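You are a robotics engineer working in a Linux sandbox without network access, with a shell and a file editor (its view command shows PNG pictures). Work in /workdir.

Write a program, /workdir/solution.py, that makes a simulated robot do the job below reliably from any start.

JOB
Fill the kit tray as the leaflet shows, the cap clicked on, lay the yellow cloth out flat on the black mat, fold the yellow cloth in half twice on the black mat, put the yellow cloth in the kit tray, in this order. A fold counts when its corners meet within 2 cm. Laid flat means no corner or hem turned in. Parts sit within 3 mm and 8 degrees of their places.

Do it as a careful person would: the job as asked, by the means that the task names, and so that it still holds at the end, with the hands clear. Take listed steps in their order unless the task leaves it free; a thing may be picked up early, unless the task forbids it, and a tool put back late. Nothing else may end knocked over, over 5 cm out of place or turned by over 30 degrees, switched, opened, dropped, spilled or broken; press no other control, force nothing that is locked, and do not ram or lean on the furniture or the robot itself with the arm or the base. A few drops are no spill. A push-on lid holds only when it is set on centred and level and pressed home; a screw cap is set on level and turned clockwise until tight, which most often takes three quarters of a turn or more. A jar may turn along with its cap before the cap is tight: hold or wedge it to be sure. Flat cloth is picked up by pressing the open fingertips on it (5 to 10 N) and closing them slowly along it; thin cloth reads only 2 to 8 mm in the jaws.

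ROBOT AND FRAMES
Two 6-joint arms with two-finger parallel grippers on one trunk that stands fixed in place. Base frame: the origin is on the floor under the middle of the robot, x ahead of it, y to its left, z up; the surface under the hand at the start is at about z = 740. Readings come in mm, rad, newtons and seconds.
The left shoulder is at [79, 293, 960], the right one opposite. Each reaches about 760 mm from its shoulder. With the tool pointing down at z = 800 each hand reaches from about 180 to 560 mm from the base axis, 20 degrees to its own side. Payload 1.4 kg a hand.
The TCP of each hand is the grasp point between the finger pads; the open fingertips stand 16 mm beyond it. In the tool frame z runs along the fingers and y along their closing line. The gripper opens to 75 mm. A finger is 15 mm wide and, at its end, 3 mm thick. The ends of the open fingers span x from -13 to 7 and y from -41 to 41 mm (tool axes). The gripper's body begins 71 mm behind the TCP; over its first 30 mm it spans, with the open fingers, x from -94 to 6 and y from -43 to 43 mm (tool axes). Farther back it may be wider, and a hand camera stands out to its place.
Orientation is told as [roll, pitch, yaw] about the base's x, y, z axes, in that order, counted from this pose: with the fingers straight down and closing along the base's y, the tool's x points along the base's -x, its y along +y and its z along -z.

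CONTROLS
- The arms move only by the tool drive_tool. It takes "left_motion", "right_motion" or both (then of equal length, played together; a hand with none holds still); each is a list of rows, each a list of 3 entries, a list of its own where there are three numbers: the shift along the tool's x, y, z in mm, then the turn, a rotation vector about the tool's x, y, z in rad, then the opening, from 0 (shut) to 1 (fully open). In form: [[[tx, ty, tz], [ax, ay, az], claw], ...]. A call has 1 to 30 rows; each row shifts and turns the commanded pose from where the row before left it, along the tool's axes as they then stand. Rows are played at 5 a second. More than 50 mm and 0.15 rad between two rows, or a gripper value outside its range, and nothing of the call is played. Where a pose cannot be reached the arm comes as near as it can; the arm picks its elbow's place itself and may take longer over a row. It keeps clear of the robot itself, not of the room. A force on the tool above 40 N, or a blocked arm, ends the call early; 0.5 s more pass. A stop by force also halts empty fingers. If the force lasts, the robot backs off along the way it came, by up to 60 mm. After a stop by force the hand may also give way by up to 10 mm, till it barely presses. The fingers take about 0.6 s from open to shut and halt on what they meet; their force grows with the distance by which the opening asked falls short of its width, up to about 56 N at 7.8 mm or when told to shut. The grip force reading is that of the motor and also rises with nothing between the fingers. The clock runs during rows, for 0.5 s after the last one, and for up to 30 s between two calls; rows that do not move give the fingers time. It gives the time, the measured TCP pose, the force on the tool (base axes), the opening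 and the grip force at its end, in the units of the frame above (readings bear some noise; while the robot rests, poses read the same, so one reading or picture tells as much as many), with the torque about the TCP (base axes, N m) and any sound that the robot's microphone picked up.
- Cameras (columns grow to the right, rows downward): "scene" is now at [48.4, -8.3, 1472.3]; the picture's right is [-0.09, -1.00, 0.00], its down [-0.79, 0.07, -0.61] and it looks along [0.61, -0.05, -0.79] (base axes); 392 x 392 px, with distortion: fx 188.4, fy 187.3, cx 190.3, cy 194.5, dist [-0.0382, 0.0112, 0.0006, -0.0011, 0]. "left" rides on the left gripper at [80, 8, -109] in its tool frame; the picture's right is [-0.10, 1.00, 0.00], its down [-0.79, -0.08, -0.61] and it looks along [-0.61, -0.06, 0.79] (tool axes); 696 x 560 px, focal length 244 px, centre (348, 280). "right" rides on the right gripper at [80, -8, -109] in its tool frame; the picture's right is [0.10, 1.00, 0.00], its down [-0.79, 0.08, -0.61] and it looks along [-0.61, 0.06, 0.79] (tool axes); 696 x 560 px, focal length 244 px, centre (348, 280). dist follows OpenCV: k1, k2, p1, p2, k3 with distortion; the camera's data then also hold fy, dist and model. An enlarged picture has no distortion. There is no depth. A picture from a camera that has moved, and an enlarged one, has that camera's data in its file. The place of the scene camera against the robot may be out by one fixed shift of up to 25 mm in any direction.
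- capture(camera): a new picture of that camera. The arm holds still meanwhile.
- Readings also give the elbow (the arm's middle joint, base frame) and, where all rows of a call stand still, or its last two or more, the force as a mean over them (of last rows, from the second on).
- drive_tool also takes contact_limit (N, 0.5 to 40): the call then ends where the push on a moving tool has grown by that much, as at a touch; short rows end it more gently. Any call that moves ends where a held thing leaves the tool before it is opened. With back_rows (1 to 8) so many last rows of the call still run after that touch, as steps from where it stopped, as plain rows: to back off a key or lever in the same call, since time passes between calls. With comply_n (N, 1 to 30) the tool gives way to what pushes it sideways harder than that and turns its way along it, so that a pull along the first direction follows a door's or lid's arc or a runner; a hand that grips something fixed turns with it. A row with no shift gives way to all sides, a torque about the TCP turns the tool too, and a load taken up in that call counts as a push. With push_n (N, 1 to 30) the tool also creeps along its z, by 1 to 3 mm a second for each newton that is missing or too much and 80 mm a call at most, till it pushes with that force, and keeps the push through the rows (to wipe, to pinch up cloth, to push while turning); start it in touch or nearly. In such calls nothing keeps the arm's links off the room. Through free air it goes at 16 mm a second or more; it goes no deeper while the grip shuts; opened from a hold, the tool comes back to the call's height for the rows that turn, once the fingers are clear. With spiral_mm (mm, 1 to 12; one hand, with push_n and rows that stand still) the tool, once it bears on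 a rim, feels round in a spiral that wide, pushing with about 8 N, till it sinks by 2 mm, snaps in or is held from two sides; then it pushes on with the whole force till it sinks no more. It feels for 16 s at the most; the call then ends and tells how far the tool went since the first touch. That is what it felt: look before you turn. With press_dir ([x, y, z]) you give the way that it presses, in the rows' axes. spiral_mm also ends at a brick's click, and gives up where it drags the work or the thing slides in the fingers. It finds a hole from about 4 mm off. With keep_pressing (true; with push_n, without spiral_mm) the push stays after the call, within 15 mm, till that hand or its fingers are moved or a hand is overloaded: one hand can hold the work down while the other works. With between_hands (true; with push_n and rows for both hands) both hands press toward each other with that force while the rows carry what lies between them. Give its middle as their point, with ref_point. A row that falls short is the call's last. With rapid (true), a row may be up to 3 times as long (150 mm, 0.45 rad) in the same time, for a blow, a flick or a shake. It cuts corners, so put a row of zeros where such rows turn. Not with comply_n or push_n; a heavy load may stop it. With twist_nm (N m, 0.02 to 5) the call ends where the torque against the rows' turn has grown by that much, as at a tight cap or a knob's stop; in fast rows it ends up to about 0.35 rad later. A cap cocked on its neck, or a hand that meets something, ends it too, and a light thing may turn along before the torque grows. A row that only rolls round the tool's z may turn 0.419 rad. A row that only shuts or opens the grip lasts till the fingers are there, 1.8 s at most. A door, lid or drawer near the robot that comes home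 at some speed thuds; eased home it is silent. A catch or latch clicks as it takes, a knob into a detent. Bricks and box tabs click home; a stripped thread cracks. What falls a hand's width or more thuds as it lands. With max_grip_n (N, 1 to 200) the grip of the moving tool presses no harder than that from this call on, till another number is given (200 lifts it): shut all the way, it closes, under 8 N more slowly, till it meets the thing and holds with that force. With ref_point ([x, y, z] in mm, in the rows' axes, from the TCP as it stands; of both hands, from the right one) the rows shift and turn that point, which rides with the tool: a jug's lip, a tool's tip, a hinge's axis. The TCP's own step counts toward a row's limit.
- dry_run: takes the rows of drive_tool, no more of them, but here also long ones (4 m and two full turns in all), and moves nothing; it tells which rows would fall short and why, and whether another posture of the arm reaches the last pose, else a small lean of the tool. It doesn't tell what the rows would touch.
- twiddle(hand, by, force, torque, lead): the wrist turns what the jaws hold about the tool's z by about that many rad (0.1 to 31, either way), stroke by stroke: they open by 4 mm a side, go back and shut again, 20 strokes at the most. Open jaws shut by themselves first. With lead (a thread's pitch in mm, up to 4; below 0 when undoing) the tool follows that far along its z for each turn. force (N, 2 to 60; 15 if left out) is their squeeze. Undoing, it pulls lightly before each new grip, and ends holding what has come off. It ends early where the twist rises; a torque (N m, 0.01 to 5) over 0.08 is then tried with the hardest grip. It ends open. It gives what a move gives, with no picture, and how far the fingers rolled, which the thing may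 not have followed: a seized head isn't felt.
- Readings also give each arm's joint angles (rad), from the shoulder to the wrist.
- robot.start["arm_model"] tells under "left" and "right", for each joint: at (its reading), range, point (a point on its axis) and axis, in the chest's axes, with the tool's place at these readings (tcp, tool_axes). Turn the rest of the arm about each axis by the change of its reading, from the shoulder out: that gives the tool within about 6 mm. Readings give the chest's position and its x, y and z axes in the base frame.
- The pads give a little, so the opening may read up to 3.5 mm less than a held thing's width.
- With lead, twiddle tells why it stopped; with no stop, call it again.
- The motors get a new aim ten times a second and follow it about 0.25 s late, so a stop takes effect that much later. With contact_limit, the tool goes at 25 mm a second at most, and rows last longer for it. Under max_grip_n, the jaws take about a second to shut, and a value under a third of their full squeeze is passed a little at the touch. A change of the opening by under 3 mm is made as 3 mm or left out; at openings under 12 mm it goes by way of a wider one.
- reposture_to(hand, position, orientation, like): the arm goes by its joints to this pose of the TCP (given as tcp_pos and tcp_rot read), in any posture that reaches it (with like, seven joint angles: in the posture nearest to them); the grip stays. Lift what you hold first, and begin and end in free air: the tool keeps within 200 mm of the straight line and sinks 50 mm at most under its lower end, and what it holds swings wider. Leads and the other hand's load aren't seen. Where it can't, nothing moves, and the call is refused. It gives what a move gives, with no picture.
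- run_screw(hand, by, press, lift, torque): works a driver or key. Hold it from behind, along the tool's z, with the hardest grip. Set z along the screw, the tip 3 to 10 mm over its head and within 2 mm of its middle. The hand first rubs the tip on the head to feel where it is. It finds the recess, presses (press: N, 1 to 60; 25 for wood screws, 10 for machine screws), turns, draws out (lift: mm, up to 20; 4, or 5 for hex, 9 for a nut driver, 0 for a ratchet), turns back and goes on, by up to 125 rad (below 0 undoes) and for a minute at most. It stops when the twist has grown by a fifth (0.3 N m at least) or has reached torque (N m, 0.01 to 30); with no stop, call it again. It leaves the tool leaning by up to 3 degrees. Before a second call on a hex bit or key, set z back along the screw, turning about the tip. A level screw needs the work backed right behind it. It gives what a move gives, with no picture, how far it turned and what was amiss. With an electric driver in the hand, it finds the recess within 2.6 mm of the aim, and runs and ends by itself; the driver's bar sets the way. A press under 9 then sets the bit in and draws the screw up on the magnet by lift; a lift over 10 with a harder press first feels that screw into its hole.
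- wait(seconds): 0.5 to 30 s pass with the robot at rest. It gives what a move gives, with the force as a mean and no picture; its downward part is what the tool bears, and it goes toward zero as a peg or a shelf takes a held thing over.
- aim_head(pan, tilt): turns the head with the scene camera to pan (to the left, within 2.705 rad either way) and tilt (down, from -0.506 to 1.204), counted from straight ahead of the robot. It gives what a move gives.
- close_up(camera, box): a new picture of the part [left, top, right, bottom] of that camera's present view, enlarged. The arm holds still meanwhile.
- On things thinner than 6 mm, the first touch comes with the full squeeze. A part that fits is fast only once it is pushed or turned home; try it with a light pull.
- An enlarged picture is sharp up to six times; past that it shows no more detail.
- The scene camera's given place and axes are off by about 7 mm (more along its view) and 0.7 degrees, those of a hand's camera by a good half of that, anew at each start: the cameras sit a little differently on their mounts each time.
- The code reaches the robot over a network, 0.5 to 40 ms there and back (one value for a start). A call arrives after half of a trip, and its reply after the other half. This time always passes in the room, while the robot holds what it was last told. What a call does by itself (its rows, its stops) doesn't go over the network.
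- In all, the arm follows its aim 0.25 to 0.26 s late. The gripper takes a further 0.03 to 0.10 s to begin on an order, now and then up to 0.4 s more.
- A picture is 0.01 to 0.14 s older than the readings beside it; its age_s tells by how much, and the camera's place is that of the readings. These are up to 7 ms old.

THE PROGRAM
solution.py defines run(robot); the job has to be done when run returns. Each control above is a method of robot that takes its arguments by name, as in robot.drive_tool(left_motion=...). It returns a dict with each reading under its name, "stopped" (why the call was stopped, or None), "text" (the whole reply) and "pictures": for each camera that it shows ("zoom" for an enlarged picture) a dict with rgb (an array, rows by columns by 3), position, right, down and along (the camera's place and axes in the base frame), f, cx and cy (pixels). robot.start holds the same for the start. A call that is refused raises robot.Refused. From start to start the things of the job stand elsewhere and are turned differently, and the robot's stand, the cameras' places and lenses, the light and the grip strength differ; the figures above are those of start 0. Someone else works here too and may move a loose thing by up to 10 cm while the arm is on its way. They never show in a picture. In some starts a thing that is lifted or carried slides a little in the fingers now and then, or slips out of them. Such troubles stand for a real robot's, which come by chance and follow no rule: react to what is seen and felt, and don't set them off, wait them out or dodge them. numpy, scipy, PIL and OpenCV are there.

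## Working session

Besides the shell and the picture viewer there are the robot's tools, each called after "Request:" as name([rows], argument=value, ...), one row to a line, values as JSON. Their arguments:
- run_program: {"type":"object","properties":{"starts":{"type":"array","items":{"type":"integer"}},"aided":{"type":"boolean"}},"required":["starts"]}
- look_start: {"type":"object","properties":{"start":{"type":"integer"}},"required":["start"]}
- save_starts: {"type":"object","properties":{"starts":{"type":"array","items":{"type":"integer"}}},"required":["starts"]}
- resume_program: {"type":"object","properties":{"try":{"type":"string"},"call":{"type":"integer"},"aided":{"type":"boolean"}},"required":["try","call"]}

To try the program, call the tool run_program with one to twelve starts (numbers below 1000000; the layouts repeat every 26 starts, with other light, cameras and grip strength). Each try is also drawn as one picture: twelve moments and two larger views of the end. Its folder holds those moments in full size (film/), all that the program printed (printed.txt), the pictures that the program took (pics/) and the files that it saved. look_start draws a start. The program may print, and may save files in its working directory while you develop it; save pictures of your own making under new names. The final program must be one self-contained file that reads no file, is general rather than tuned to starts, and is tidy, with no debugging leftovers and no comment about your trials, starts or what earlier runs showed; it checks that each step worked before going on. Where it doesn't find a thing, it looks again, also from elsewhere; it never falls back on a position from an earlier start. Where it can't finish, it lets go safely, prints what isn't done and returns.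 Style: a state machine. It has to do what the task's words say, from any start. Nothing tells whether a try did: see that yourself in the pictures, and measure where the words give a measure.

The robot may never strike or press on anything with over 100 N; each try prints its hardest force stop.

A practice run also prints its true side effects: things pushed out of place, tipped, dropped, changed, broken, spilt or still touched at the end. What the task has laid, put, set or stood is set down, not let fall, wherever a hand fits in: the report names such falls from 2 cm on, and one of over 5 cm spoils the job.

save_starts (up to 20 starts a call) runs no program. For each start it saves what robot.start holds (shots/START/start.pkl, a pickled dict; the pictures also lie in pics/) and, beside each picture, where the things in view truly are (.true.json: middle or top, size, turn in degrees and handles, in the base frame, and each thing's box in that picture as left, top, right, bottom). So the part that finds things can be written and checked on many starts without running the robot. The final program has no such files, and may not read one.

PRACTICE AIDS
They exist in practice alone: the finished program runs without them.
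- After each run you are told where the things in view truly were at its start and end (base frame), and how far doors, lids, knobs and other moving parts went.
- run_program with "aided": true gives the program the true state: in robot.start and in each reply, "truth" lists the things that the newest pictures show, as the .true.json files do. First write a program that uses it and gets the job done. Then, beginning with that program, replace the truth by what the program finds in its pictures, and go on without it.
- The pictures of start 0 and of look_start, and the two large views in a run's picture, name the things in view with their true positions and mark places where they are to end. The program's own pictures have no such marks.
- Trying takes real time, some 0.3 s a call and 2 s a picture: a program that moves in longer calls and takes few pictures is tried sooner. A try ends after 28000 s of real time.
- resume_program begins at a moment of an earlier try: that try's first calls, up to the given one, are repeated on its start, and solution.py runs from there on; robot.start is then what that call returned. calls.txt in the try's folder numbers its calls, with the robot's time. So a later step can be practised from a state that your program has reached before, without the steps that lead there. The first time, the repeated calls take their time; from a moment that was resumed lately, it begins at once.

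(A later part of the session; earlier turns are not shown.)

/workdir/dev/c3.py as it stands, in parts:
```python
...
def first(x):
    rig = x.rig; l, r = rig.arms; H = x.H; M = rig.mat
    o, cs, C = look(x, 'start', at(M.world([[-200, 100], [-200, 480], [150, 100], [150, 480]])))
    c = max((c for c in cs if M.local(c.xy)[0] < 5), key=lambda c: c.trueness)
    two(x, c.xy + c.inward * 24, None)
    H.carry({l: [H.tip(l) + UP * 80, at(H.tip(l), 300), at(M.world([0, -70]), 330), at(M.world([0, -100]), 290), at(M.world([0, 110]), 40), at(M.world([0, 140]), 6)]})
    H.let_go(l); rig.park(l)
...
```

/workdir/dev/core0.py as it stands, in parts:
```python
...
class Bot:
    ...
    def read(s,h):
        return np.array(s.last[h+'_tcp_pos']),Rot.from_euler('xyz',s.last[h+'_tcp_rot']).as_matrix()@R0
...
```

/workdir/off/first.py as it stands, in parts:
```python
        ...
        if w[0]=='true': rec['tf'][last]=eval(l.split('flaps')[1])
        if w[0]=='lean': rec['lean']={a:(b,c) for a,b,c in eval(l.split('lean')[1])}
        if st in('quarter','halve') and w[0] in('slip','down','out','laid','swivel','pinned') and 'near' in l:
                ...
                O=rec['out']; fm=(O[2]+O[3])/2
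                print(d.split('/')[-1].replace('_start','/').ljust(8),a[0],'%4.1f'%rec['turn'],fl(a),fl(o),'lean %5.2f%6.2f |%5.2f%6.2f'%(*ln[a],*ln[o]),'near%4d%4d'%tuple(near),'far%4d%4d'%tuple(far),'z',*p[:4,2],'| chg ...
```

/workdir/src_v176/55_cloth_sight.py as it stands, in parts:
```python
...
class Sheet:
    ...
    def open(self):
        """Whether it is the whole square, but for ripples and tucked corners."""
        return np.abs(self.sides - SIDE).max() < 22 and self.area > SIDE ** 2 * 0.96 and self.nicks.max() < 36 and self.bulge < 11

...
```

```bash
cd /workdir && grep -n "flaps" -B4 -A2 src_v175/62_folding.py | cut -c1-220 | head -24; python3 - <<'P'
import re
s=open('off/first.py').read()
s=s.replace("        if w[0]=='lean'","        if w[0]=='hang': rec['hang']=np.array(eval(l.split('hang')[1].split('tip')[0]))\n        if w[0]=='lean'")
s=s.replace("'z',*p[:4,2],'| chg%4d%4d'%tuple(ch*(2*k-1)),'outer%4d%4d'%tuple((O[1-k]-fm)[:2]),","'| hang',*['(%3d%4d%4d)%4d'%(*((h[1]-h[0])*[1,1,-1]),-h[:,2].sum()) for h in rec.get('hang',[])],")
s=s.replace("'lean %5.2f%6.2f |%5.2f%6.2f'%(*ln[a],*ln[o])","'%4.2f %4.2f'%(ln[a][0],ln[o][0])")
open('off/first2.py','w').write(s)
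P
python3 off/first2.py 173
```

```text
240-                packing = self.plan_shove(*plan[-1].hem.pad(), bed) or (4.0,)
241-                best = min(best, (cost + packing[0] / 2, plan), key=lambda option: option[0])
242-        return best[1]
243-
244:    def flaps(self, arm, inward):
245-        """How far the pinched cloth reaches to the left and to the right of a line that runs inward from the fingers."""
246-        view, steps = self.rig.hand_view(arm), np.arange(70, 135, 0.5)
247-        points = self.touch(arm) + inward * np.arange(0, 31, 5)[:, None, None] + left_of(inward) * np.outer([1, -1], steps)[:, None, :, None]
248-        pixels = view.project(at(points, 2))
249-        reaches = steps[0] + 0.5 * (sample(yellowness(view.rgb), pixels) > 0.6).sum(-1)
250:        seen = view.sees(pixels).all(-1); SNAP2(view, 'flaps_' + arm.name, pixels)
251-        return np.array([np.median(side[good]) for side, good in zip(reaches, seen)]) if seen.any(1).all() else None
252-
--
256-        self.approach(spots, ways, CREASE_GAP)
257-        if not self.pinch(spots, CREASE_GAP):
258-            self.spread({hand: self.axes[hand][:2, 1] for hand in spots}, 20)
259-            return False
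260:        for hand in spots: inward = unit(spots[rig.other(hand)] - spots[hand]); log('   flaps', hand.name, self.flaps(hand, inward), 'gap', hand.gap, 'lead', -np.sign(left_of(inward) @ rot_z(-turn)[:2, :2] @ fold.hem
261-        self.carry({hand: [self.tip(hand) + UP * 130, path[0]] for hand, path in paths.items()}, turn)
262-        HUNG(fold)
173/111  r  0.2 106/114 114/112 0.82 0.64 near   0   6 far   8  32 | hang | 42
173/114  r  0.0 111/112 114/109 0.65 0.82 near   3   2 far   1  23 | hang | 25
173/121  l  0.2 112/110 110/112 0.46 0.77 near  -1  10 far  -3   1 | hang | 15
173/124  r  0.4 110/112 110/113 0.82 0.78 near  -4   2 far  -9   6 | hang | 15
173/127  r  0.2  98/ 86  94/ 92 0.82 0.72 near -25 -35 far -28   6 | hang | 54
173/128  r -0.2 111/114 116/116 0.82 0.64 near  -5  -1 far  -7   5 | hang | 19
174/112  r  0.0 110/114 114/102 0.66 0.78 near   4   0 far   0  -1 | hang ( -1   0   4) 220 ( -1  13  -4) 240 | 10
174/131  l  0.0 110/ 90  98/ 93 0.46 0.45 near   5  13 far   5  -1 | hang (  6   3  16) 202 ( -7   1  -2) 196 | 20
174/133  r -0.2 110/115 101/100 0.82 0.23 near  -3   4 far   0  -2 | hang ( -3  15  -4) 214 (  1  33  -9) 201 | 17
174/137  r  0.0 109/112 116/110 0.66 0.64 near   8   2 far   3   4 | hang (  7   7   0) 226 (  8  51   2) 196 | 20
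174/140  r  0.0 115/112 114/116 0.66 0.81 near   4   5 far   5  -1 | hang (  0   6  -4) 222 (  8   7  -9) 227 | 13
174/147  l  0.2 110/112 112/110 0.46 0.65 near  -2   8 far  -1   1 | hang ( -5  10   4) 224 (  3  13 -18) 198 | 18
174/150  r  0.4 109/114 114/ 96 0.82 0.79 near  -5   3 far  -4   4 | hang (-13   4  -2) 164 ( -4  15   0) 214 | 12
175/158  l  0.0 110/108 110/114 0.46 0.46 near  -2   4 far  -2   5 | hang (-12  31   1) 223 (  0   1  -2) 226 | 19
175/160  l  0.0 113/110 110/ 93 0.65 0.66 near  10   8 far  17 -11 | hang (  5   1   5) 219 (-21   7   5) 205 | 17
175/161  r -0.2 107/ 88 112/114 0.82 0.23 near -15 -19 far -17   6 | hang ( 16  10  26) 188 ( 19   2  -3) 225 | 44
175/171  r  0.2 109/118 116/ 80 0.66 0.62 near   9   4 far   4   3 | hang (  7   2  -1) 229 (  5   2   3) 223 | 10
175/172  r -0.2 113/112 111/114 0.62 0.00 near -10   5 far  -9  10 | hang (-11   4  -2) 222 ( -8  11  -2) 226 | 23
175/175  r -0.2 110/108 107/ 98 0.82 0.45 near  -5   4 far  -8   5 | hang ( -4   8  -3) 217 (  9   7  -8) 192 | 30
175/178  r  0.0 110/114 110/116 0.66 0.65 near  -1   2 far  -3   1 | hang ( -2   2   3) 225 ( 17  23 -17) 195 | 24
175/179  r  0.0 110/112 106/107 0.82 0.79 near  -1   4 far  -6  -4 | hang ( -9   1  -5) 203 ( -2   4 -16) 220 | 10
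175/181  r -0.2 110/100 112/ 86 0.82 0.23 near -26 -32 far -37  21 | hang (-25   1 -35) 201 (-25  27  21) 199 | 72
177/169  r -0.2 114/106 112/117 0.82 0.45 near  -8  -3 far  -5   9 | hang (-10   4 -10) 226 ( -6   1   3) 221 | 22
177/172  r -0.2 115/112 112/112 0.61 0.00 near  -8  -4 far  -9   8 | hang ( -4   7  -7) 215 ( -7  11   2) 226 | 28
177/175  r -0.2 116/108 114/114 0.82 0.44 near  -3  -1 far  -5   7 | hang ( -4   9  -7) 215 ( -9   1   4) 216 | 28
177/178  r  0.0 116/108 114/114 0.66 0.65 near  -2   8 far   0   0 | hang ( -1   3   8) 220 ( -7  17  -9) 211 | 15
177/181  r -0.2 116/110 115/112 0.82 0.23 near  -5  -2 far  -6   3 | hang ( -5  16  -2) 226 ( -2   1   3) 215 | 14
177/182  r  0.0 114/100 112/114 0.65 0.82 near   2   4 far   4   3 | hang (  0  10   0) 224 ( 11  49  -2) 198 | 19
177/186  l  0.0 116/114 110/102 0.65 0.66 near -15  12 far -12  14 | hang (-13   4   7) 217 (-33  50  -7) 191 | 28
177/189  r  0.0 112/111 118/112 0.66 0.64 near  -2   3 far  -1   4 | hang ( -6  11   0) 218 ( -4  20   9) 197 | 19
177/199  l  0.2 112/109 113/114 0.46 0.77 near  -2   2 far  -4   0 | hang ( -3   1   1) 225 (  2   8 -17) 199 | 13
```

```bash
cd /workdir && python3 - <<'P'
import cv2, numpy as np, glob
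ims=[]
for s in (169,178):
  for f in ('f01','f02','f03','f04'):
    f=glob.glob(f'runs/177_start{s}/{f}*.png')[0]; im=cv2.imread(f); print(f,im.shape)
    ims.append(cv2.resize(im,(400,330),interpolation=cv2.INTER_AREA))
cv2.imwrite('view/a.png',np.vstack([np.hstack(ims[:4]),np.hstack(ims[4:])]))
P
```

```text
runs/177_start169/f01_flaps_right.png (560, 696, 3)
runs/177_start169/f02_flaps_left.png (560, 696, 3)
runs/177_start169/f03_near.png (560, 696, 3)
runs/177_start169/f04_far.png (392, 392, 3)
runs/177_start178/f01_flaps_right.png (560, 696, 3)
runs/177_start178/f02_flaps_left.png (560, 696, 3)
runs/177_start178/f03_near.png (560, 696, 3)
runs/177_start178/f04_far.png (392, 392, 3)
```

View /workdir/view/a.png

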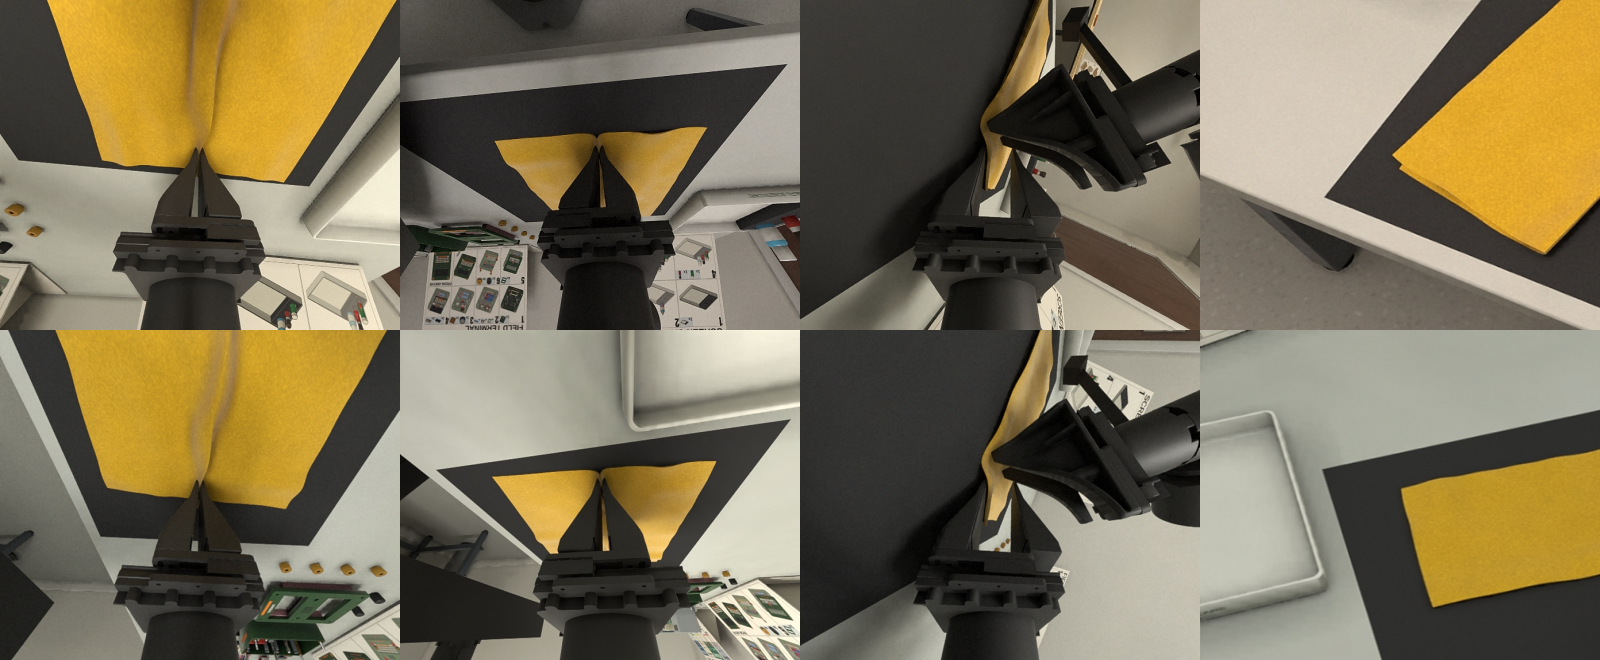

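```bash
cd /workdir && grep -nE "^class |^def |    def " src/10_geometry.py src/20_arm.py src/40_tray.py src/55_cloth_sight.py src/58_bench.py | sed 's/src\///; s/    def / /' | cut -c1-110 | awk -F: '{printf "%s | ", $3}' | cut -c1-5000; echo; cat src/30_rig.py
```

```text
def rot(vector) | def rot_z(angle) | def norm(v) | def unit(v) | def wrap(angle) | def heading(v) | def towards(angle) | def left_of(v) | def cross2(a, b) | def at(xy, height=0.0) | def hand_axes(yaw, tilt=0.0, lean=None) | def grid(*ranges) | def box_corners(half) | class Frame |  __init__(self, xy, yaw) |  world(self, local) |  local(self, xy) | def polygon_samples(corners, count, margin=0.03) | class View |  __init__(self, picture) |  balanced(self) |  project(self, points, pose=None) |  rays(self, pixels) |  on_table(self, pixels, height=0.0) |  sees(self, pixels, border=2) |  covered(self, points, margin=0) |  hide(self, points, margin=0) | def sample(image, pixels) | def pixel_normals(view, points, tangents, outward, pose=None) | def level_contour(xy, outward, height=0.0) | def find_steps(image, pixels, normals, reach, accept) | def dark_to_light(inner, outer) | def robust_fit(misfit, start, sigma, scale, steps=3, noise=1.0) | def shifted(pose, twist) | def twist_between(start, end) | def fit_to_mat(view, mat, slack, guess=None) |      misfit(x) | def fit_contour(view, image, contour, sigma, reach, accept) |      misfit(values) | def find_mat(view) | class Arm |  __init__(self, name, start) |  rest_here(self) |  relax(self) |  nudge(self, turns) |  row_to(self, q, claw) |  give(self, q, force) |  measure_links(self) |  update(self, reply) |  chain(self, q) |  levers(self, q) |  true_chain(self, q) |  solve(self, pose, q, chain) |  link_angles(self, position, tool) |  rough_joints(self, position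, tool) |  reach(self, pose, margin=0.06) |  room(self, q) |  pose(self) |  goal(self) |  camera_mount(self) |  camera(self, pose) |  place(self, view) |  joints_in(self, view) |  camera_slope(self, q) |  note(self, q, camera, information) |  agreeing(self) |  refit(self) |  tip_directions(self, twist) |  tip_misfit(self, twist) |  fingers(self, gap) |  outline(self, pose, gap=FULL_GAP) |  hulls(self) |  hand_balls(cls, gap) |  balls(self, positions, axes, gap=None) | def ball_gap(first, second) | class Tray(Frame) |  bed(self) |  hole(self, name) |  seat(self, part) |  foam_corners(self) |  hull(self) |  is_at(self, other) |  obstacles(self) |  fitted(self, view, reach=8.0, rise=0.5) |      moved(x) |      contour(x) | def find_tray(view, mat, last=None) | def blueness(rgb) | def greenness(rgb) | def redness(rgb) | class Part |  __init__(self, name, radius, height, colour, bands) |  tone(self, view) |  surface(self, eye, foot, axis, heights, shares, out=0.0) |  contour(self, eye, foot, axis) |  hull(self, foot, axis) |  balls(self, foot, axis) |  obstacle(self, foot, axis) |  scores(self, view, feet, axes) |  guesses(self, view) |  fit(self, view, pose, sigma, reach) |  is_edge(inner, outer) |  find(self, view, allowed) | class WhitePart(Part) |  __init__(self, name, radius, height) |  tone(self, view) |  outline(self, eye, feet, axes, count) |  contour(self, eye, foot, axis) |  is_edge(inner, outer) |  guesses(self, view) |  scores(self, view, feet, axes) | def yellowness(rgb) | def resample(contour, step=1.0) | def area(contour) | def cloth_outline(views, height, middle, half, cell) | class Corner |  __init__(self, outline, index, views) | def find_corners(outline, views) | def pinch_spots(view, near, outward, lines, opening) | class Sheet |  __init__(self, outline, yaw=0.0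) |  open(self) |  flat(self) |  quartered(self) |  packed(self) | class Bench |  __init__(self, rig) |  publish(self) |  put(self, part, pose) |  on_bench(self, xy) |  in_bed(self, xy) |  seat(self, part) |  seated(self, part) |  wide_view(self) |  look_at_tray(self) |  check_seats(self) |  move_tray(self, tray) |  spot(self, part, view, near=None, within=130.0) |      allowed(xy) |  tile(self, xy, half=130) |  search(self, part, views) |  look_for(self, parts) |  stands_right(self, part, view) |  cloth_unmoved(self) |  look_at_cloth(self, height=3.0, closely=False) | 


# ---------------------------------------------------------------- both arms and the cameras

class Rig:
    """Moves the arms to true poses and takes pictures whose camera poses are true."""

    def __init__(self, robot):
        self.robot = robot
        self.arms = [Arm(name, robot.start) for name in HANDS]
        self.left, self.right = self.arms
        self.reply, self.snaps = robot.start, 0
        self.mat = None
        self.scene = robot.start["pictures"]["scene"]
        self.scene_error = np.zeros(6)
        self.obstacles = {}
        self.variety, self.chance = 0.0, np.random.default_rng(0)

    def varied(self, costs):
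        """Costs with some chance in them after a failure, so that the next attempt goes another way."""
        return costs + self.variety * self.chance.random(np.shape(costs))

    def other(self, arm):
        return self.right if arm is self.left else self.left

    def heard(self, reply):
        self.reply = reply
        self.snaps += "snap" in reply["text"] or "click" in reply["text"]
        for arm in self.arms:
            arm.update(reply)
        return reply

    def play(self, paths, claws=None, **options):
        """Drive along paths of joint readings of equal length; True if the call ran to its end."""
        count = len(next(iter(paths.values())))
        for first in range(0, count, 30):
            motions = {}
            for arm, path in paths.items():
                claw = np.broadcast_to((claws or {}).get(arm, arm.claw), count)
                motions[arm.name + "_motion"] = [arm.row_to(*row) for row in list(zip(path, claw))[first:first + 30]]
            reply = self.heard(self.robot.drive_tool(**motions, **options))
            short = "out of reach" in reply["text"]
            if reply["stopped"] or short or "push_n" in options or "comply_n" in options:
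                for arm in paths:
                    arm.rest_here()
            if short:
                self.sync(*paths)
            if reply["stopped"] or short:
                return False
        return True

    def sync(self, *arms):
        """In free air, give the robot an absolute aim so that its commanded pose is known again."""
        for arm in arms:
            if arm.in_step:
                continue
            position, axes = arm.chain(arm.aim)[:2]
            angles = Rotation.from_matrix(axes @ TOOL_DOWN).as_euler("xyz")
            like = np.zeros(7)
            like[arm.joints] = arm.aim
            try:
                self.heard(self.robot.reposture_to(hand=arm.name, position=position.tolist(),
                                                   orientation=angles.tolist(), like=like.tolist()))
            except self.robot.Refused:
                continue
            arm.command, arm.lead, arm.in_step = (position, axes), np.zeros(6), not self.reply["stopped"]

    @staticmethod
    def joint_path(arm, poses):
        path = []
        for pose in poses:
            q = arm.reach(pose, -0.02)
            if q is None:
                raise Trouble(f"the {arm.name} hand cannot reach {np.round(pose[0])}")
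            path.append(q)
        return path

    def move(self, goals, step=20.0, claws=None, **options):
        """Move hands in straight lines through their lists of poses, in step with each other."""
        poses = {arm: [] for arm in goals}
        starts = {arm: arm.goal for arm in goals}
        for ends in zip(*goals.values()):
            twists = {arm: twist_between(starts[arm], end) for arm, end in zip(goals, ends)}
            count = max(max(norm(t[:3]) / step, norm(t[3:]) / min(0.105, step / 150)) for t in twists.values())
            count = max(int(np.ceil(count)), 1)
            for arm, end in zip(goals, ends):
                poses[arm] += [shifted(starts[arm], twists[arm] * (i + 1) / count) for i in range(count)]
                starts[arm] = end
        return self.play({arm: self.joint_path(arm, poses[arm]) for arm in goals}, claws, **options)

    def line(self, arm, *poses, step=20.0, claw=None, **options):
        return self.move({arm: poses}, step, None if claw is None else {arm: claw}, **options)

    def shift(self, arm, offset, **options):
        position, axes = arm.goal
        return self.line(arm, (position + offset, axes), **options)

    def grip(self, claws, rows=4, **options):
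        return self.play({arm: [arm.aim] * rows for arm in claws}, claws, **options)

    def settle(self, *arms, within=2.0):
        """Lead the joints on until friction no longer keeps the hands off their aims."""
        for _ in range(4):
            off = [arm for arm in arms if norm(arm.pose[0] - arm.goal[0]) > within]
            for arm in off:
                arm.lead = arm.lead + np.clip(arm.aim - arm.q, -0.02, 0.02)
            if not off or not self.play({arm: [arm.aim] for arm in off}):
                return

    def swing_path(self, arm, start, end, step):
        """A path by the joints that sinks no lower than the line between its ends."""
        heights = [arm.true_chain(q)[0][2] for q in (start, end)]
        for count in itertools.count(1):
            path = [start + (end - start) * i / count for i in range(count + 1)]
            poses = [arm.chain(q)[:2] for q in path]
            twists = np.array([twist_between(a, b) for a, b in zip(poses, poses[1:])])
            if norm(twists[:, :3]).max() < step and norm(twists[:, 3:]).max() < 0.105:
                break
        for i in range(1, count):
            position, axes = arm.true_chain(path[i])[:2]
            lack = heights[0] + (heights[1] - heights[0]) * i / count - position[2]
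            raised = arm.reach((position + UP * lack, axes), -0.02) if lack > 0 else None
            path[i] = path[i] if raised is None else raised
        return path[1:]

    @staticmethod
    def raised(arm, q, rise):
        """Joint readings with the hand higher by rise, and drawn in as far as that takes."""
        position, axes = arm.true_chain(q)[:2]
        inward = np.r_[unit(arm.base - position[:2]), 0]
        lifted = (arm.reach((position + UP * rise + inward * pull, axes), 0.0) for pull in np.arange(0, 2 * rise, 15))
        return next((found for found in lifted if found is not None), q)

    def lift(self, arm, rise):
        """Raise a hand straight up, as long as it reaches that."""
        return self.play({arm: [self.raised(arm, arm.aim, height) for height in np.linspace(0, rise, int(rise / 6) + 2)[1:]]})

    def route(self, arm, end, step, gap):
        """A path by the joints on which the hand and its load keep clear of what stands about."""
        best = (-np.inf, None)
        for first, last in sorted(itertools.product((0, 50, 100, 160), repeat=2), key=sum):
            stops = [arm.aim, self.raised(arm, arm.aim, first), self.raised(arm, end, last), end]
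            path = [q for a, b in zip(stops, stops[1:]) if a is not b for q in self.swing_path(arm, a, b, step)] or [end]
            dense = np.linspace([arm.aim] + path[:-1], path, 4).swapaxes(0, 1).reshape(-1, 6)
            positions, axes = map(np.array, zip(*(arm.true_chain(q)[:2] for q in dense)))
            gaps = self.clearance(positions, axes, gap=gap, load=arm.load)
            from_ends = [gaps[i] - 4 + 0.15 * norm(positions - positions[i]) for i in (0, -1)]
            spare = (gaps - np.minimum(np.min(from_ends, 0), 22)).min()
            if spare > best[0]:
                best = (spare, path)
            if spare >= 0:
                break
        return best[1]

    def in_turns(self, left, right):
        """The two arms' paths, with pauses where they would come too near each other; None if there is no way."""
        balls = [[arm.balls(*arm.true_chain(q)[:2]) for q in path] for arm, path in zip(self.arms, (left, right))]
        gaps = np.array([[ball_gap(a, b) for b in balls[1]] for a in balls[0]])
        least = min(20.0, gaps[0, 0] - 3, gaps[-1, -1] - 3)
        ways = {(0, 0): []}
        for i, j in zip(*np.nonzero(gaps >= least)):
            before = [ways[cell] for cell in ((i - 1, j), (i, j - 1), (i - 1, j - 1)) if cell in ways]
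            if before:
                ways[i, j] = min(before, key=len) + [(i, j)]
        way = ways.get((len(left) - 1, len(right) - 1))
        return way and {self.left: [left[i] for i, _ in way], self.right: [right[j] for _, j in way]}

    def swing(self, goals, step=34.0, claws=None):
        """Take hands through free air to joint readings."""
        self.sync(*goals)
        gaps = {arm: max(arm.gap, (claws or {}).get(arm, 0) * FULL_GAP) for arm in goals}
        paths = self.in_turns(*[[arm.aim] + (self.route(arm, goals[arm], step, gaps[arm]) if arm in goals else [])
                                for arm in self.arms])
        if paths is None:
            raise Trouble("the arms are in each other's way")
        if not self.play({arm: paths[arm] for arm in goals}, claws):
            raise Trouble("an arm was stopped on its way: " + str(self.reply["stopped"]))
        for arm in goals:
            lag = np.clip(arm.aim - arm.q, -0.01, 0.01) * arm.lead / arm.friction
            arm.friction = np.clip(arm.friction + 0.15 * lag * arm.in_step, 0.001, 0.03)

    def park(self, *arms):
        """Swing the arms out to their sides, high above the bench."""
        for _ in range(4):
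            try:
                return self.swing(dict.fromkeys(arms, np.array([-1.15, -0.1, 1.8, 1.35, 1.57, 0.0])))
            except Trouble:
                for arm in arms:
                    self.edge_away(arm)
        raise Trouble("the arms do not get clear of the work")

    def edge_away(self, arm):
        """Take a hand a short way to where it has more room."""
        (position, axes), other = arm.goal, self.other(arm)
        positions = position + 30 * np.stack(grid([-1, 0, 1], [-1, 0, 1], [0, 1]), -1)
        turns = np.tile(axes, (len(positions), 1, 1))
        gaps = ball_gap(arm.balls(positions, turns), other.balls(*other.goal)), self.clearance(positions, turns, gap=arm.gap)
        room = np.minimum(gaps, 60).sum(0) - 1000 * (arm.rough_joints(positions, turns)[1] < 0.05)
        self.line(arm, (positions[room.argmax()], axes), step=10)

    def clearance(self, positions, axes, ignore=(), skim=0.0, gap=None, load=()):
        """For any number of hand poses, how far the hand keeps from the bench, the trunk and what stands about.

        The bench counts as lower by skim. The fingertips count only if their gap is given."""
        hand = np.vstack([Arm.HAND if gap is None else Arm.hand_balls(gap), *load])
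        centres = positions[..., None, :] + hand[:, :3] @ np.swapaxes(axes, -1, -2)
        beam = self.shelf().max(0)
        gaps = [centres[..., 2] - TABLE_Z + skim, norm(np.maximum(centres - beam, 0)[..., ::2]), norm(centres[..., :2]) - 90]
        gaps += [norm(centres[..., :2] - arm.base) - 75 for arm in self.arms]
        for name, (frame, half, height) in self.obstacles.items():
            if name not in ignore:
                beyond = np.concatenate([np.abs(frame.local(centres)) - half, centres[..., 2:] - TABLE_Z - height], -1)
                gaps.append(norm(np.maximum(beyond, 0)))
        return (np.min(gaps, 0) - hand[:, 3]).min(-1)

    def allows(self, arm, positions, axes, room=0.12, clear=12.0, **options):
        positions = np.broadcast_to(positions, axes.shape[:-1])
        good = np.array(arm.rough_joints(positions, axes)[1] > room)
        good[good] = self.clearance(positions[good], axes[good], **options) > clear
        return good

    def hand_view(self, arm, box=None):
        if box is None:
            view = View(self.robot.capture(camera=arm.name)["pictures"][arm.name])
        else:
            view = View(self.robot.close_up(camera=arm.name, box=[int(v) for v in box])["pictures"]["zoom"])
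        view.q = arm.joints_in(view)
        arm.place(view)
        for part in arm.fingers(arm.gap):
            view.hide(view.hand[0] + part @ view.hand[1].T, view.f * 0.012)
        return view

    def hand_zoom(self, arm, points, margin=6):
        """A picture of a hand's camera, enlarged round these points."""
        whole = arm.lens
        pixels = whole.project(points, arm.camera(arm.pose))
        size = np.array(whole.gray.shape[::-1])
        half = size / 2 * np.clip(((np.ptp(pixels, axis=0) + 2 * margin) / size).max(), 1 / 6, 1)
        middle = np.clip((pixels.min(0) + pixels.max(0)) / 2, half, size - half)
        return self.hand_view(arm, np.rint(np.r_[middle - half, middle + half]))

    def peek(self, points, enlarged=False):
        """A picture of these points from the hand's camera that can look down on them best, or None."""
        middle, draw, options = points.mean(0), self.chance.uniform, []
        for arm in self.arms:
            positions = at(middle[:2] + draw(-220, 220, (6000, 2)), 0) + UP * draw(110, 260, (6000, 1))
            axes = hand_axes(draw(-np.pi, np.pi, 6000), draw(0, 0.9, 6000), draw(-np.pi, np.pi, 6000))
            eyes, lenses = arm.camera((positions, axes))
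            local = (points - eyes[:, None]) @ lenses
            u, v = np.moveaxis(local[..., :2] / np.maximum(local[..., 2:], 1), -1, 0)
            good = ((np.abs(u) < 1.2) & (v > -1.05) & (v < -0.05)).all(1) & (eyes[:, 0] > self.shelf(40)[:, 0].max())
            good[good] = self.allows(arm, positions[good], axes[good], 0.15, 30, gap=FULL_GAP)
            costs = norm(eyes - middle) / 300 + 2 * norm(unit(eyes - middle)[:, :2])
            options += [(costs[i], arm, (positions[i], axes[i])) for i in np.flatnonzero(good)]
        if not options:
            return None
        _, arm, pose = min(options, key=lambda option: option[0])
        self.swing({arm: self.joint_path(arm, [pose])[0]})
        view = self.hand_zoom(arm, points, 20) if enlarged else self.hand_view(arm)
        self.park(arm)
        return view

    def learn_from(self, arm, views, slack):
        """Fit the arm's calibration anew to the mat's edges in these pictures."""
        turns = np.vstack([np.zeros(3), np.eye(3), -np.eye(3)]) * slack
        arm.sightings = []
        for view in views:
            arm.place(view)
            fits = [fit_to_mat(view, self.mat, slack, np.r_[0, 0, 0, turn]) for turn in turns]
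            camera, information, counts = max(fits, key=lambda fit: fit[2].sum())
            if np.sum(counts >= 10) >= 3 and counts.sum() >= 70:
                arm.note(view.q, camera, information)
        arm.refit()

    def aim_head(self, xy):
        offset = at(xy) - self.scene["position"]
        self.heard(self.robot.aim_head(pan=heading(offset), tilt=float(np.arctan2(-offset[2], norm(offset[:2])))))
        self.scene = self.robot.capture(camera="scene")["pictures"]["scene"]

    def scene_view(self, points=None):
        """An undistorted picture of the scene camera, enlarged round these points."""
        whole = View(self.scene)
        size = np.array(whole.gray.shape[::-1])
        box = np.r_[0, 0, size]
        if points is not None:
            pixels = whole.project(points, shifted((whole.position, whole.axes), self.scene_error))
            half = np.clip(np.ptp(pixels, axis=0).max() / 2 + 2, size.min() / 12, size.min() / 2)
            middle = np.clip((pixels.min(0) + pixels.max(0)) / 2, half, size - half)
            box = np.r_[middle - half, middle + half]
        view = View(self.robot.close_up(camera="scene", box=[int(round(v)) for v in box])["pictures"]["zoom"])
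        view.position, view.axes = shifted((view.position, view.axes), self.scene_error)
        for arm in self.arms:
            for hull in arm.hulls():
                view.hide(hull)
        view.hide(self.shelf(12))
        return view

    def shelf(self, margin=0):
        """Corners of the beam that carries the two arms."""
        shift = np.mean([arm.error[12:15] for arm in self.arms], 0)
        top = self.left.point[0, 2] - 20
        return shift + np.array(list(itertools.product([-120, BEAM_FRONT + margin], [-420, 420], [top - 60, top])))

    def locate_mat(self):
        """Find the mat with the scene camera and calibrate that camera on it."""
        for spot in ([430, 0], [430, 250], [430, -250]):
            self.aim_head(spot)
            self.mat = find_mat(self.scene_view(at(Frame(spot, 0).world(box_corners([330, 560])))))
            if self.mat is None:
                continue
            self.aim_head(self.mat.world([80, 60]))
            view = self.scene_view(at(self.mat.world(box_corners(MAT_HALF + 50))))
            camera, _, counts = fit_to_mat(view, self.mat, 0.02)
            if np.sum(counts >= 10) >= 3:
                self.scene_error = twist_between((view.position, view.axes), camera)
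                return
        raise Trouble("the black mat was not found")

    def survey_poses(self, arm, count, seed):
        """Joint readings, as unlike as can be, from which the hand's camera sees much of the mat."""
        generator = np.random.default_rng(seed)
        outline = at(polygon_samples(self.mat.world(box_corners(MAT_HALF)), 8)[0])
        candidates = []
        for _ in range(4000):
            xy = arm.base + generator.uniform(230, 620) * towards(
                heading(self.mat.xy - arm.base) + generator.uniform(-0.9, 0.9))
            yaw = heading(xy - arm.base) + generator.uniform(-1.4, 1.4)
            pose = (at(xy, generator.uniform(150, 300)),
                    hand_axes(yaw, generator.uniform(-0.3, 0.8)) @ rot([generator.uniform(-0.45, 0.45), 0, 0]))
            position, axes = arm.camera(pose)
            local = (outline - position) @ axes
            u, v = (local[:, :2] / np.maximum(local[:, 2:], 1)).T
            seen = (np.abs(u) < 1.25) & (v > -1.0) & (v < np.where(np.abs(u) < 0.6, 0.0, 0.3))
            hand = arm.outline(pose)
            if (seen.reshape(4, -1).sum(1).min() < 3 or seen.sum() < 22 or hand[:, 2].min() < TABLE_Z + 130
                    or hand[:, 0].min() < 190 or self.mat.local(hand)[:, 0].max() > 300):
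                continue
            q = arm.reach(pose, 0.15)
            if q is not None:
                candidates.append((q, arm.camera_slope(q)[1] / arm.PLAY[:, None]))
            if len(candidates) >= 90:
                break
        normal, chosen = np.linalg.inv(arm.doubt), []
        while candidates and len(chosen) < count:
            gains = [np.linalg.slogdet(normal + slope.T @ slope)[1] for _, slope in candidates]
            q, slope = candidates.pop(int(np.argmax(gains)))
            normal = normal + slope.T @ slope
            chosen.append(q)
        return chosen

    def locate_fingers(self, arm):
        """Learn how the camera sits on the hand from the fingertips, held up before the room's walls."""
        brightest = 0
        for swing, wrist in itertools.product((0.0, 0.4, -0.5, -1.0), (0.2, -0.3)):
            self.swing({arm: np.array([swing, -0.3, 1.9, wrist, 1.57, 0.0])}, claws={arm: 1.0})
            view = self.hand_view(arm, [248, 190, 448, 350])
            brightest = np.maximum(brightest, view.gray)
            arm.tip_rays = fingertip_rays(brightest, view, arm.tip_directions(np.zeros(6)))
            if arm.tip_rays is not None:
                return arm.refit()

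    def calibrate(self, arm):
        """Look at the mat from several postures until they agree on the arm's errors."""
        views = []
        for seed in range(3):
            poses = self.survey_poses(arm, 7, seed)
            while poses:
                self.swing({arm: poses.pop(int(np.argmin([np.abs(q - arm.aim).max() for q in poses])))})
                views.append(self.hand_view(arm))
            for slack in (0.08, 0.05, 0.02, 0.01):
                self.learn_from(arm, views, slack)
            if arm.agreeing() >= 6:
                return views
        raise Trouble(f"the {arm.name} camera does not show the mat")


def fingertip_rays(gray, view, expected):
    """Directions, in the camera's axes, of the two fingertips where they stand before a light ground."""
    gray = cv2.GaussianBlur(gray, (0, 0), 1.0)
    dark, light = np.percentile(gray[-len(gray) // 5:], 10), np.percentile(gray, 75)
    shade = np.clip((gray - dark) / (light - dark) * 2.5 - 0.4, 0, 1)
    size = int(0.04 * view.f)
    half = size // 2
    v, u = np.mgrid[-5 * size:5 * size + 1, -3 * size:3 * size + 1]
    rays = []
    for side, ray in zip((-1, 1), expected):
        # A fingertip is the point of a long dark wedge that leans inwards.
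        across, near = u * side, np.maximum(np.abs(u), np.abs(v)) <= size
        finger = (v > 2) & (across > 0.05 * v - 3) & (across < 0.5 * v)
        ground = near & ((v < -3) | (across < -0.3 * v - size / 3) | (across > v + size / 3))
        kernel = ground / ground.sum() - finger / finger.sum() - (finger & near) / (finger & near).sum()
        score = cv2.filter2D(shade, -1, kernel.astype(np.float32))
        score[:, np.abs((np.arange(gray.shape[1]) - view.centre[0]) / view.f - ray[0]) > 0.1] = 0
        score[:size] = score[-size:] = 0
        row, column = np.unravel_index(score.argmax(), score.shape)
        if score[row, column] < 0.75:
            return None
        patch = shade[row - half:row + half, column - half:column + half] < 0.5
        labels = ndimage.label(patch)[0]
        rows, columns = np.nonzero(patch & (labels == labels[-1, half + side * half // 4]))
        if len(rows) == 0 or rows.min() == 0:
            return None
        point = rows < rows.min() + 0.008 * view.f
        tip = np.array([column + columns[point].mean(), row + rows.min() - 0.5]) - half
        rays.append((tip - view.centre) / view.f)
    spread = np.abs(np.diff(rays - expected, axis=0))
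    return np.array(rays) if (spread < [0.14, 0.03]).all() else None
```

```bash
cd /workdir && cat off/mk.py | cut -c1-250; sed -n '67,94p' dev/f0.py | cut -c1-250; ls runs/177_start169/pics | tail -50 | grep png | tr '\n' ' '; cat runs/177_start169/pics/$(ls runs/177_start169/pics | grep json | tail -1) | tr -d ' \n' | cut -c1-500; echo; grep -n "def fit_to_mat" -A34 src/10_geometry.py; grep -n "def place" -A22 src/20_arm.py
```

```text
exec(open('/workdir/off/base.py').read())
import os
G = {}; log = print
def job_of(run, n):
    if not os.path.exists(f'/workdir/shots/{n}'): os.symlink(f'/workdir/shots/{n % 26}', f'/workdir/shots/{n}')
    job = Job.__new__(Job); job.rig, d = load_state(Fake(n), f'/workdir/runs/{run}_start{n}/state.pkl'); job.troubles, job.clearings, job.halvings, job.widest, job.towed = 0, 0, 0, 0.0, False; job.begin('flatten'); job.home = job.stand = None
    B = job.bench = Bench(job.rig); job.parts, job.cloth = PartHands(job.rig, B), FoldHands(job.rig, B); B.tray = Tray(*d['tray'])
    for p in PARTS: B.put(p, B.seat(p))
    return job
def look_of(run, n, k): return pickle.load(open(f'/workdir/runs/{run}_start{n}/d{k:02d}.pkl', 'rb'))
def MARK(name, **things):
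    class P(pickle.Pickler):
        def persistent_id(s, o):
            if isinstance(o, Spy): return 'robot'
            if isinstance(o, type) and globals().get(o.__name__) is o and o.__module__ == Job.__module__: return o.__name__
            if isinstance(o, Part): return 'part%d' % PARTS.index(o)
    job = G['job']; d = job.__dict__.pop('flatten', None); s_ = job.__dict__.pop('survey', None)
    P(open(f'mark_{name}.pkl', 'wb')).dump((job, things, {k: G[k] for k in ('W0', 'order', 'n', 'plan') if k in G})); log('MARK', name, 'call +', G['x'].robot.n)
    if d: job.flatten = d
    if s_: job.survey = s_
def UNMARK(robot, path):
    class U(pickle.Unpickler):
        def persistent_load(s, k): return robot if k == 'robot' else PARTS[int(k[4:])] if k.startswith('part') else globals()[k]
    job, things, g = U(open(path, 'rb')).load(); G.update(g); G['job'] = job
    return job, things
def SHOW2(corners, grabs, plan):
    import glob
    M = G['job'].rig.mat; v = G['view']; f = glob.glob(f"s{G['n']:02d}_*.png")
    d = lambda g: g and (round(g.worth, 2), round(g.chord), M.local(g.left.xy).round().astype(int).tolist(), M.local(g.right.xy).round().astype(int).tolist())
    log('   grab', d(plan and plan[0]), *(['best', d(grabs[0])] if grabs and (not plan or plan[0] is not grabs[0]) else []), 'cpu', round(time.process_time()))
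    if not f: return
    im = cv2.imread(f[0]); px = lambda p: tuple(int(k) for k in v.project(p))
    for c in corners: cv2.putText(im, str(int(c.belief * 10)), px(at(c.xy + c.inward * 16, 3)), 0, .7, (0, 0, 200), 2)
    if plan: cv2.arrowedLine(im, px(at(plan[0].right.xy, 3)), px(at(plan[0].left.xy, 3)), (255, 255, 255), 2, tipLength=.05)
    cv2.imwrite(f[0], im)
def SNAP2(v, name):
    im = v.rgb[..., ::-1].astype(np.uint8).copy(); G['k'] = G.get('k', 0) + 1
    cv2.imwrite(f"f{G['k']:02d}_{name}.png", im)
835_scene.png 844_zoom.png 845_zoom.png 846_zoom.png 848_zoom.png 849_zoom.png 850_scene.png 852_zoom.png 869_scene.png 878_zoom.png 879_zoom.png 880_zoom.png 882_zoom.png 883_zoom.png 884_scene.png 886_zoom.png 904_scene.png 912_scene.png 918_scene.png 924_zoom.png 925_zoom.png 926_zoom.png 928_zoom.png 929_zoom.png 930_scene.png {"position":[35.3,-29.1,1463.6],"right":[-0.3374,-0.9413,0.0],"down":[-0.799,0.2864,-0.5288],"along":[0.4978,-0.1784,-0.8487],"f":207.1,"cx":190.3,"cy":194.5,"fy":205.9,"dist":[-0.0382,0.0112,0.0006,-0.0011,0],"model":"radial","age_s":0.065}

210:def fit_to_mat(view, mat, slack, guess=None):
211-    """The camera pose in which the mat's edges fit the picture, its information, and how well they fit."""
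212-    points, tangents, outward = level_contour(*polygon_samples(mat.world(box_corners(MAT_HALF)), 50))
213-    pose = (view.position, view.axes)
214-    twist = np.zeros(6) if guess is None else guess
215-    sigma = np.r_[[300.0] * 3, [1.0] * 3] * slack
216-    reach = slack * view.f * 1.5
217-    while True:
218-        reach = max(reach, 2.5)
219-        pixels, normals = pixel_normals(view, points, tangents, outward, shifted(pose, twist))
220-        hits, good = find_steps(view.gray, pixels, normals, reach, dark_to_light)
221-        good &= view.sees(pixels, 4) & view.sees(hits, 4)
222-
223-        def misfit(x):
224-            return np.sum((view.project(points[good], shifted(pose, x)) - hits[good]) * normals[good], -1)
225-
226-        twist, information = robust_fit(misfit, twist, sigma, reach / 7, noise=0.5)
227-        if reach <= 2.5:
228-            fitting = np.zeros(len(points), bool)
229-            fitting[good] = np.abs(misfit(twist)) < 0.7
230-            return shifted(pose, twist), information, fitting.reshape(4, -1).sum(1)
231-        reach /= 2
232-
233-
234-def fit_contour(view, image, contour, sigma, reach, accept):
235-    """The values x, near zero, for which contour(x) lies where the image rises outwards, and the share that fits.
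236-
237-    The search begins reach mm to either side of the contour."""
238-    x = np.zeros(len(sigma))
239-    scale = view.f / norm(contour(x)[0].mean(0) - view.position)
240-    reach, finest = reach * scale, max(2.0, 0.8 * scale)
241-    while True:
242-        reach = max(reach, finest)
243-        pixels, normals = pixel_normals(view, *contour(x))
244-        hits, good = find_steps(image, pixels, normals, reach, accept)
195:    def place(self, view):
196-        """Give a picture of this hand's camera its true pose, and the hand's."""
197-        view.hand = self.true_chain(view.q)[:2]
198-        view.position, view.axes = self.camera(view.hand)
199-
200-    def joints_in(self, view):
201-        """The joint readings at which a picture of this hand's camera was taken."""
202-        axes = view.axes @ self.mount[1].T
203-        return self.solve((view.position - axes @ self.mount[0], axes), self.q, self.chain)[0]
204-
205-    def camera_slope(self, q):
206-        """The camera's pose, and how it changes with each of the errors."""
207-        position, tool, axes, points = self.true_chain(q)
208-        camera = self.camera((position, tool))
209-        joints = np.vstack([np.cross(axes, camera[0] - points).T, axes.T])
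210-        base = np.eye(6)
211-        base[:3, 3:] = np.cross(np.eye(3), camera[0] - points[0]).T
212-        return camera, np.hstack([joints, joints * self.levers(q), base, np.kron(np.eye(2), tool)])
213-
214-    def note(self, q, camera, information):
215-        play = np.diag(self.PLAY ** 2)
216-        self.sightings.append((q, camera, np.linalg.solve(np.eye(6) + information @ play, information)))
217-
```

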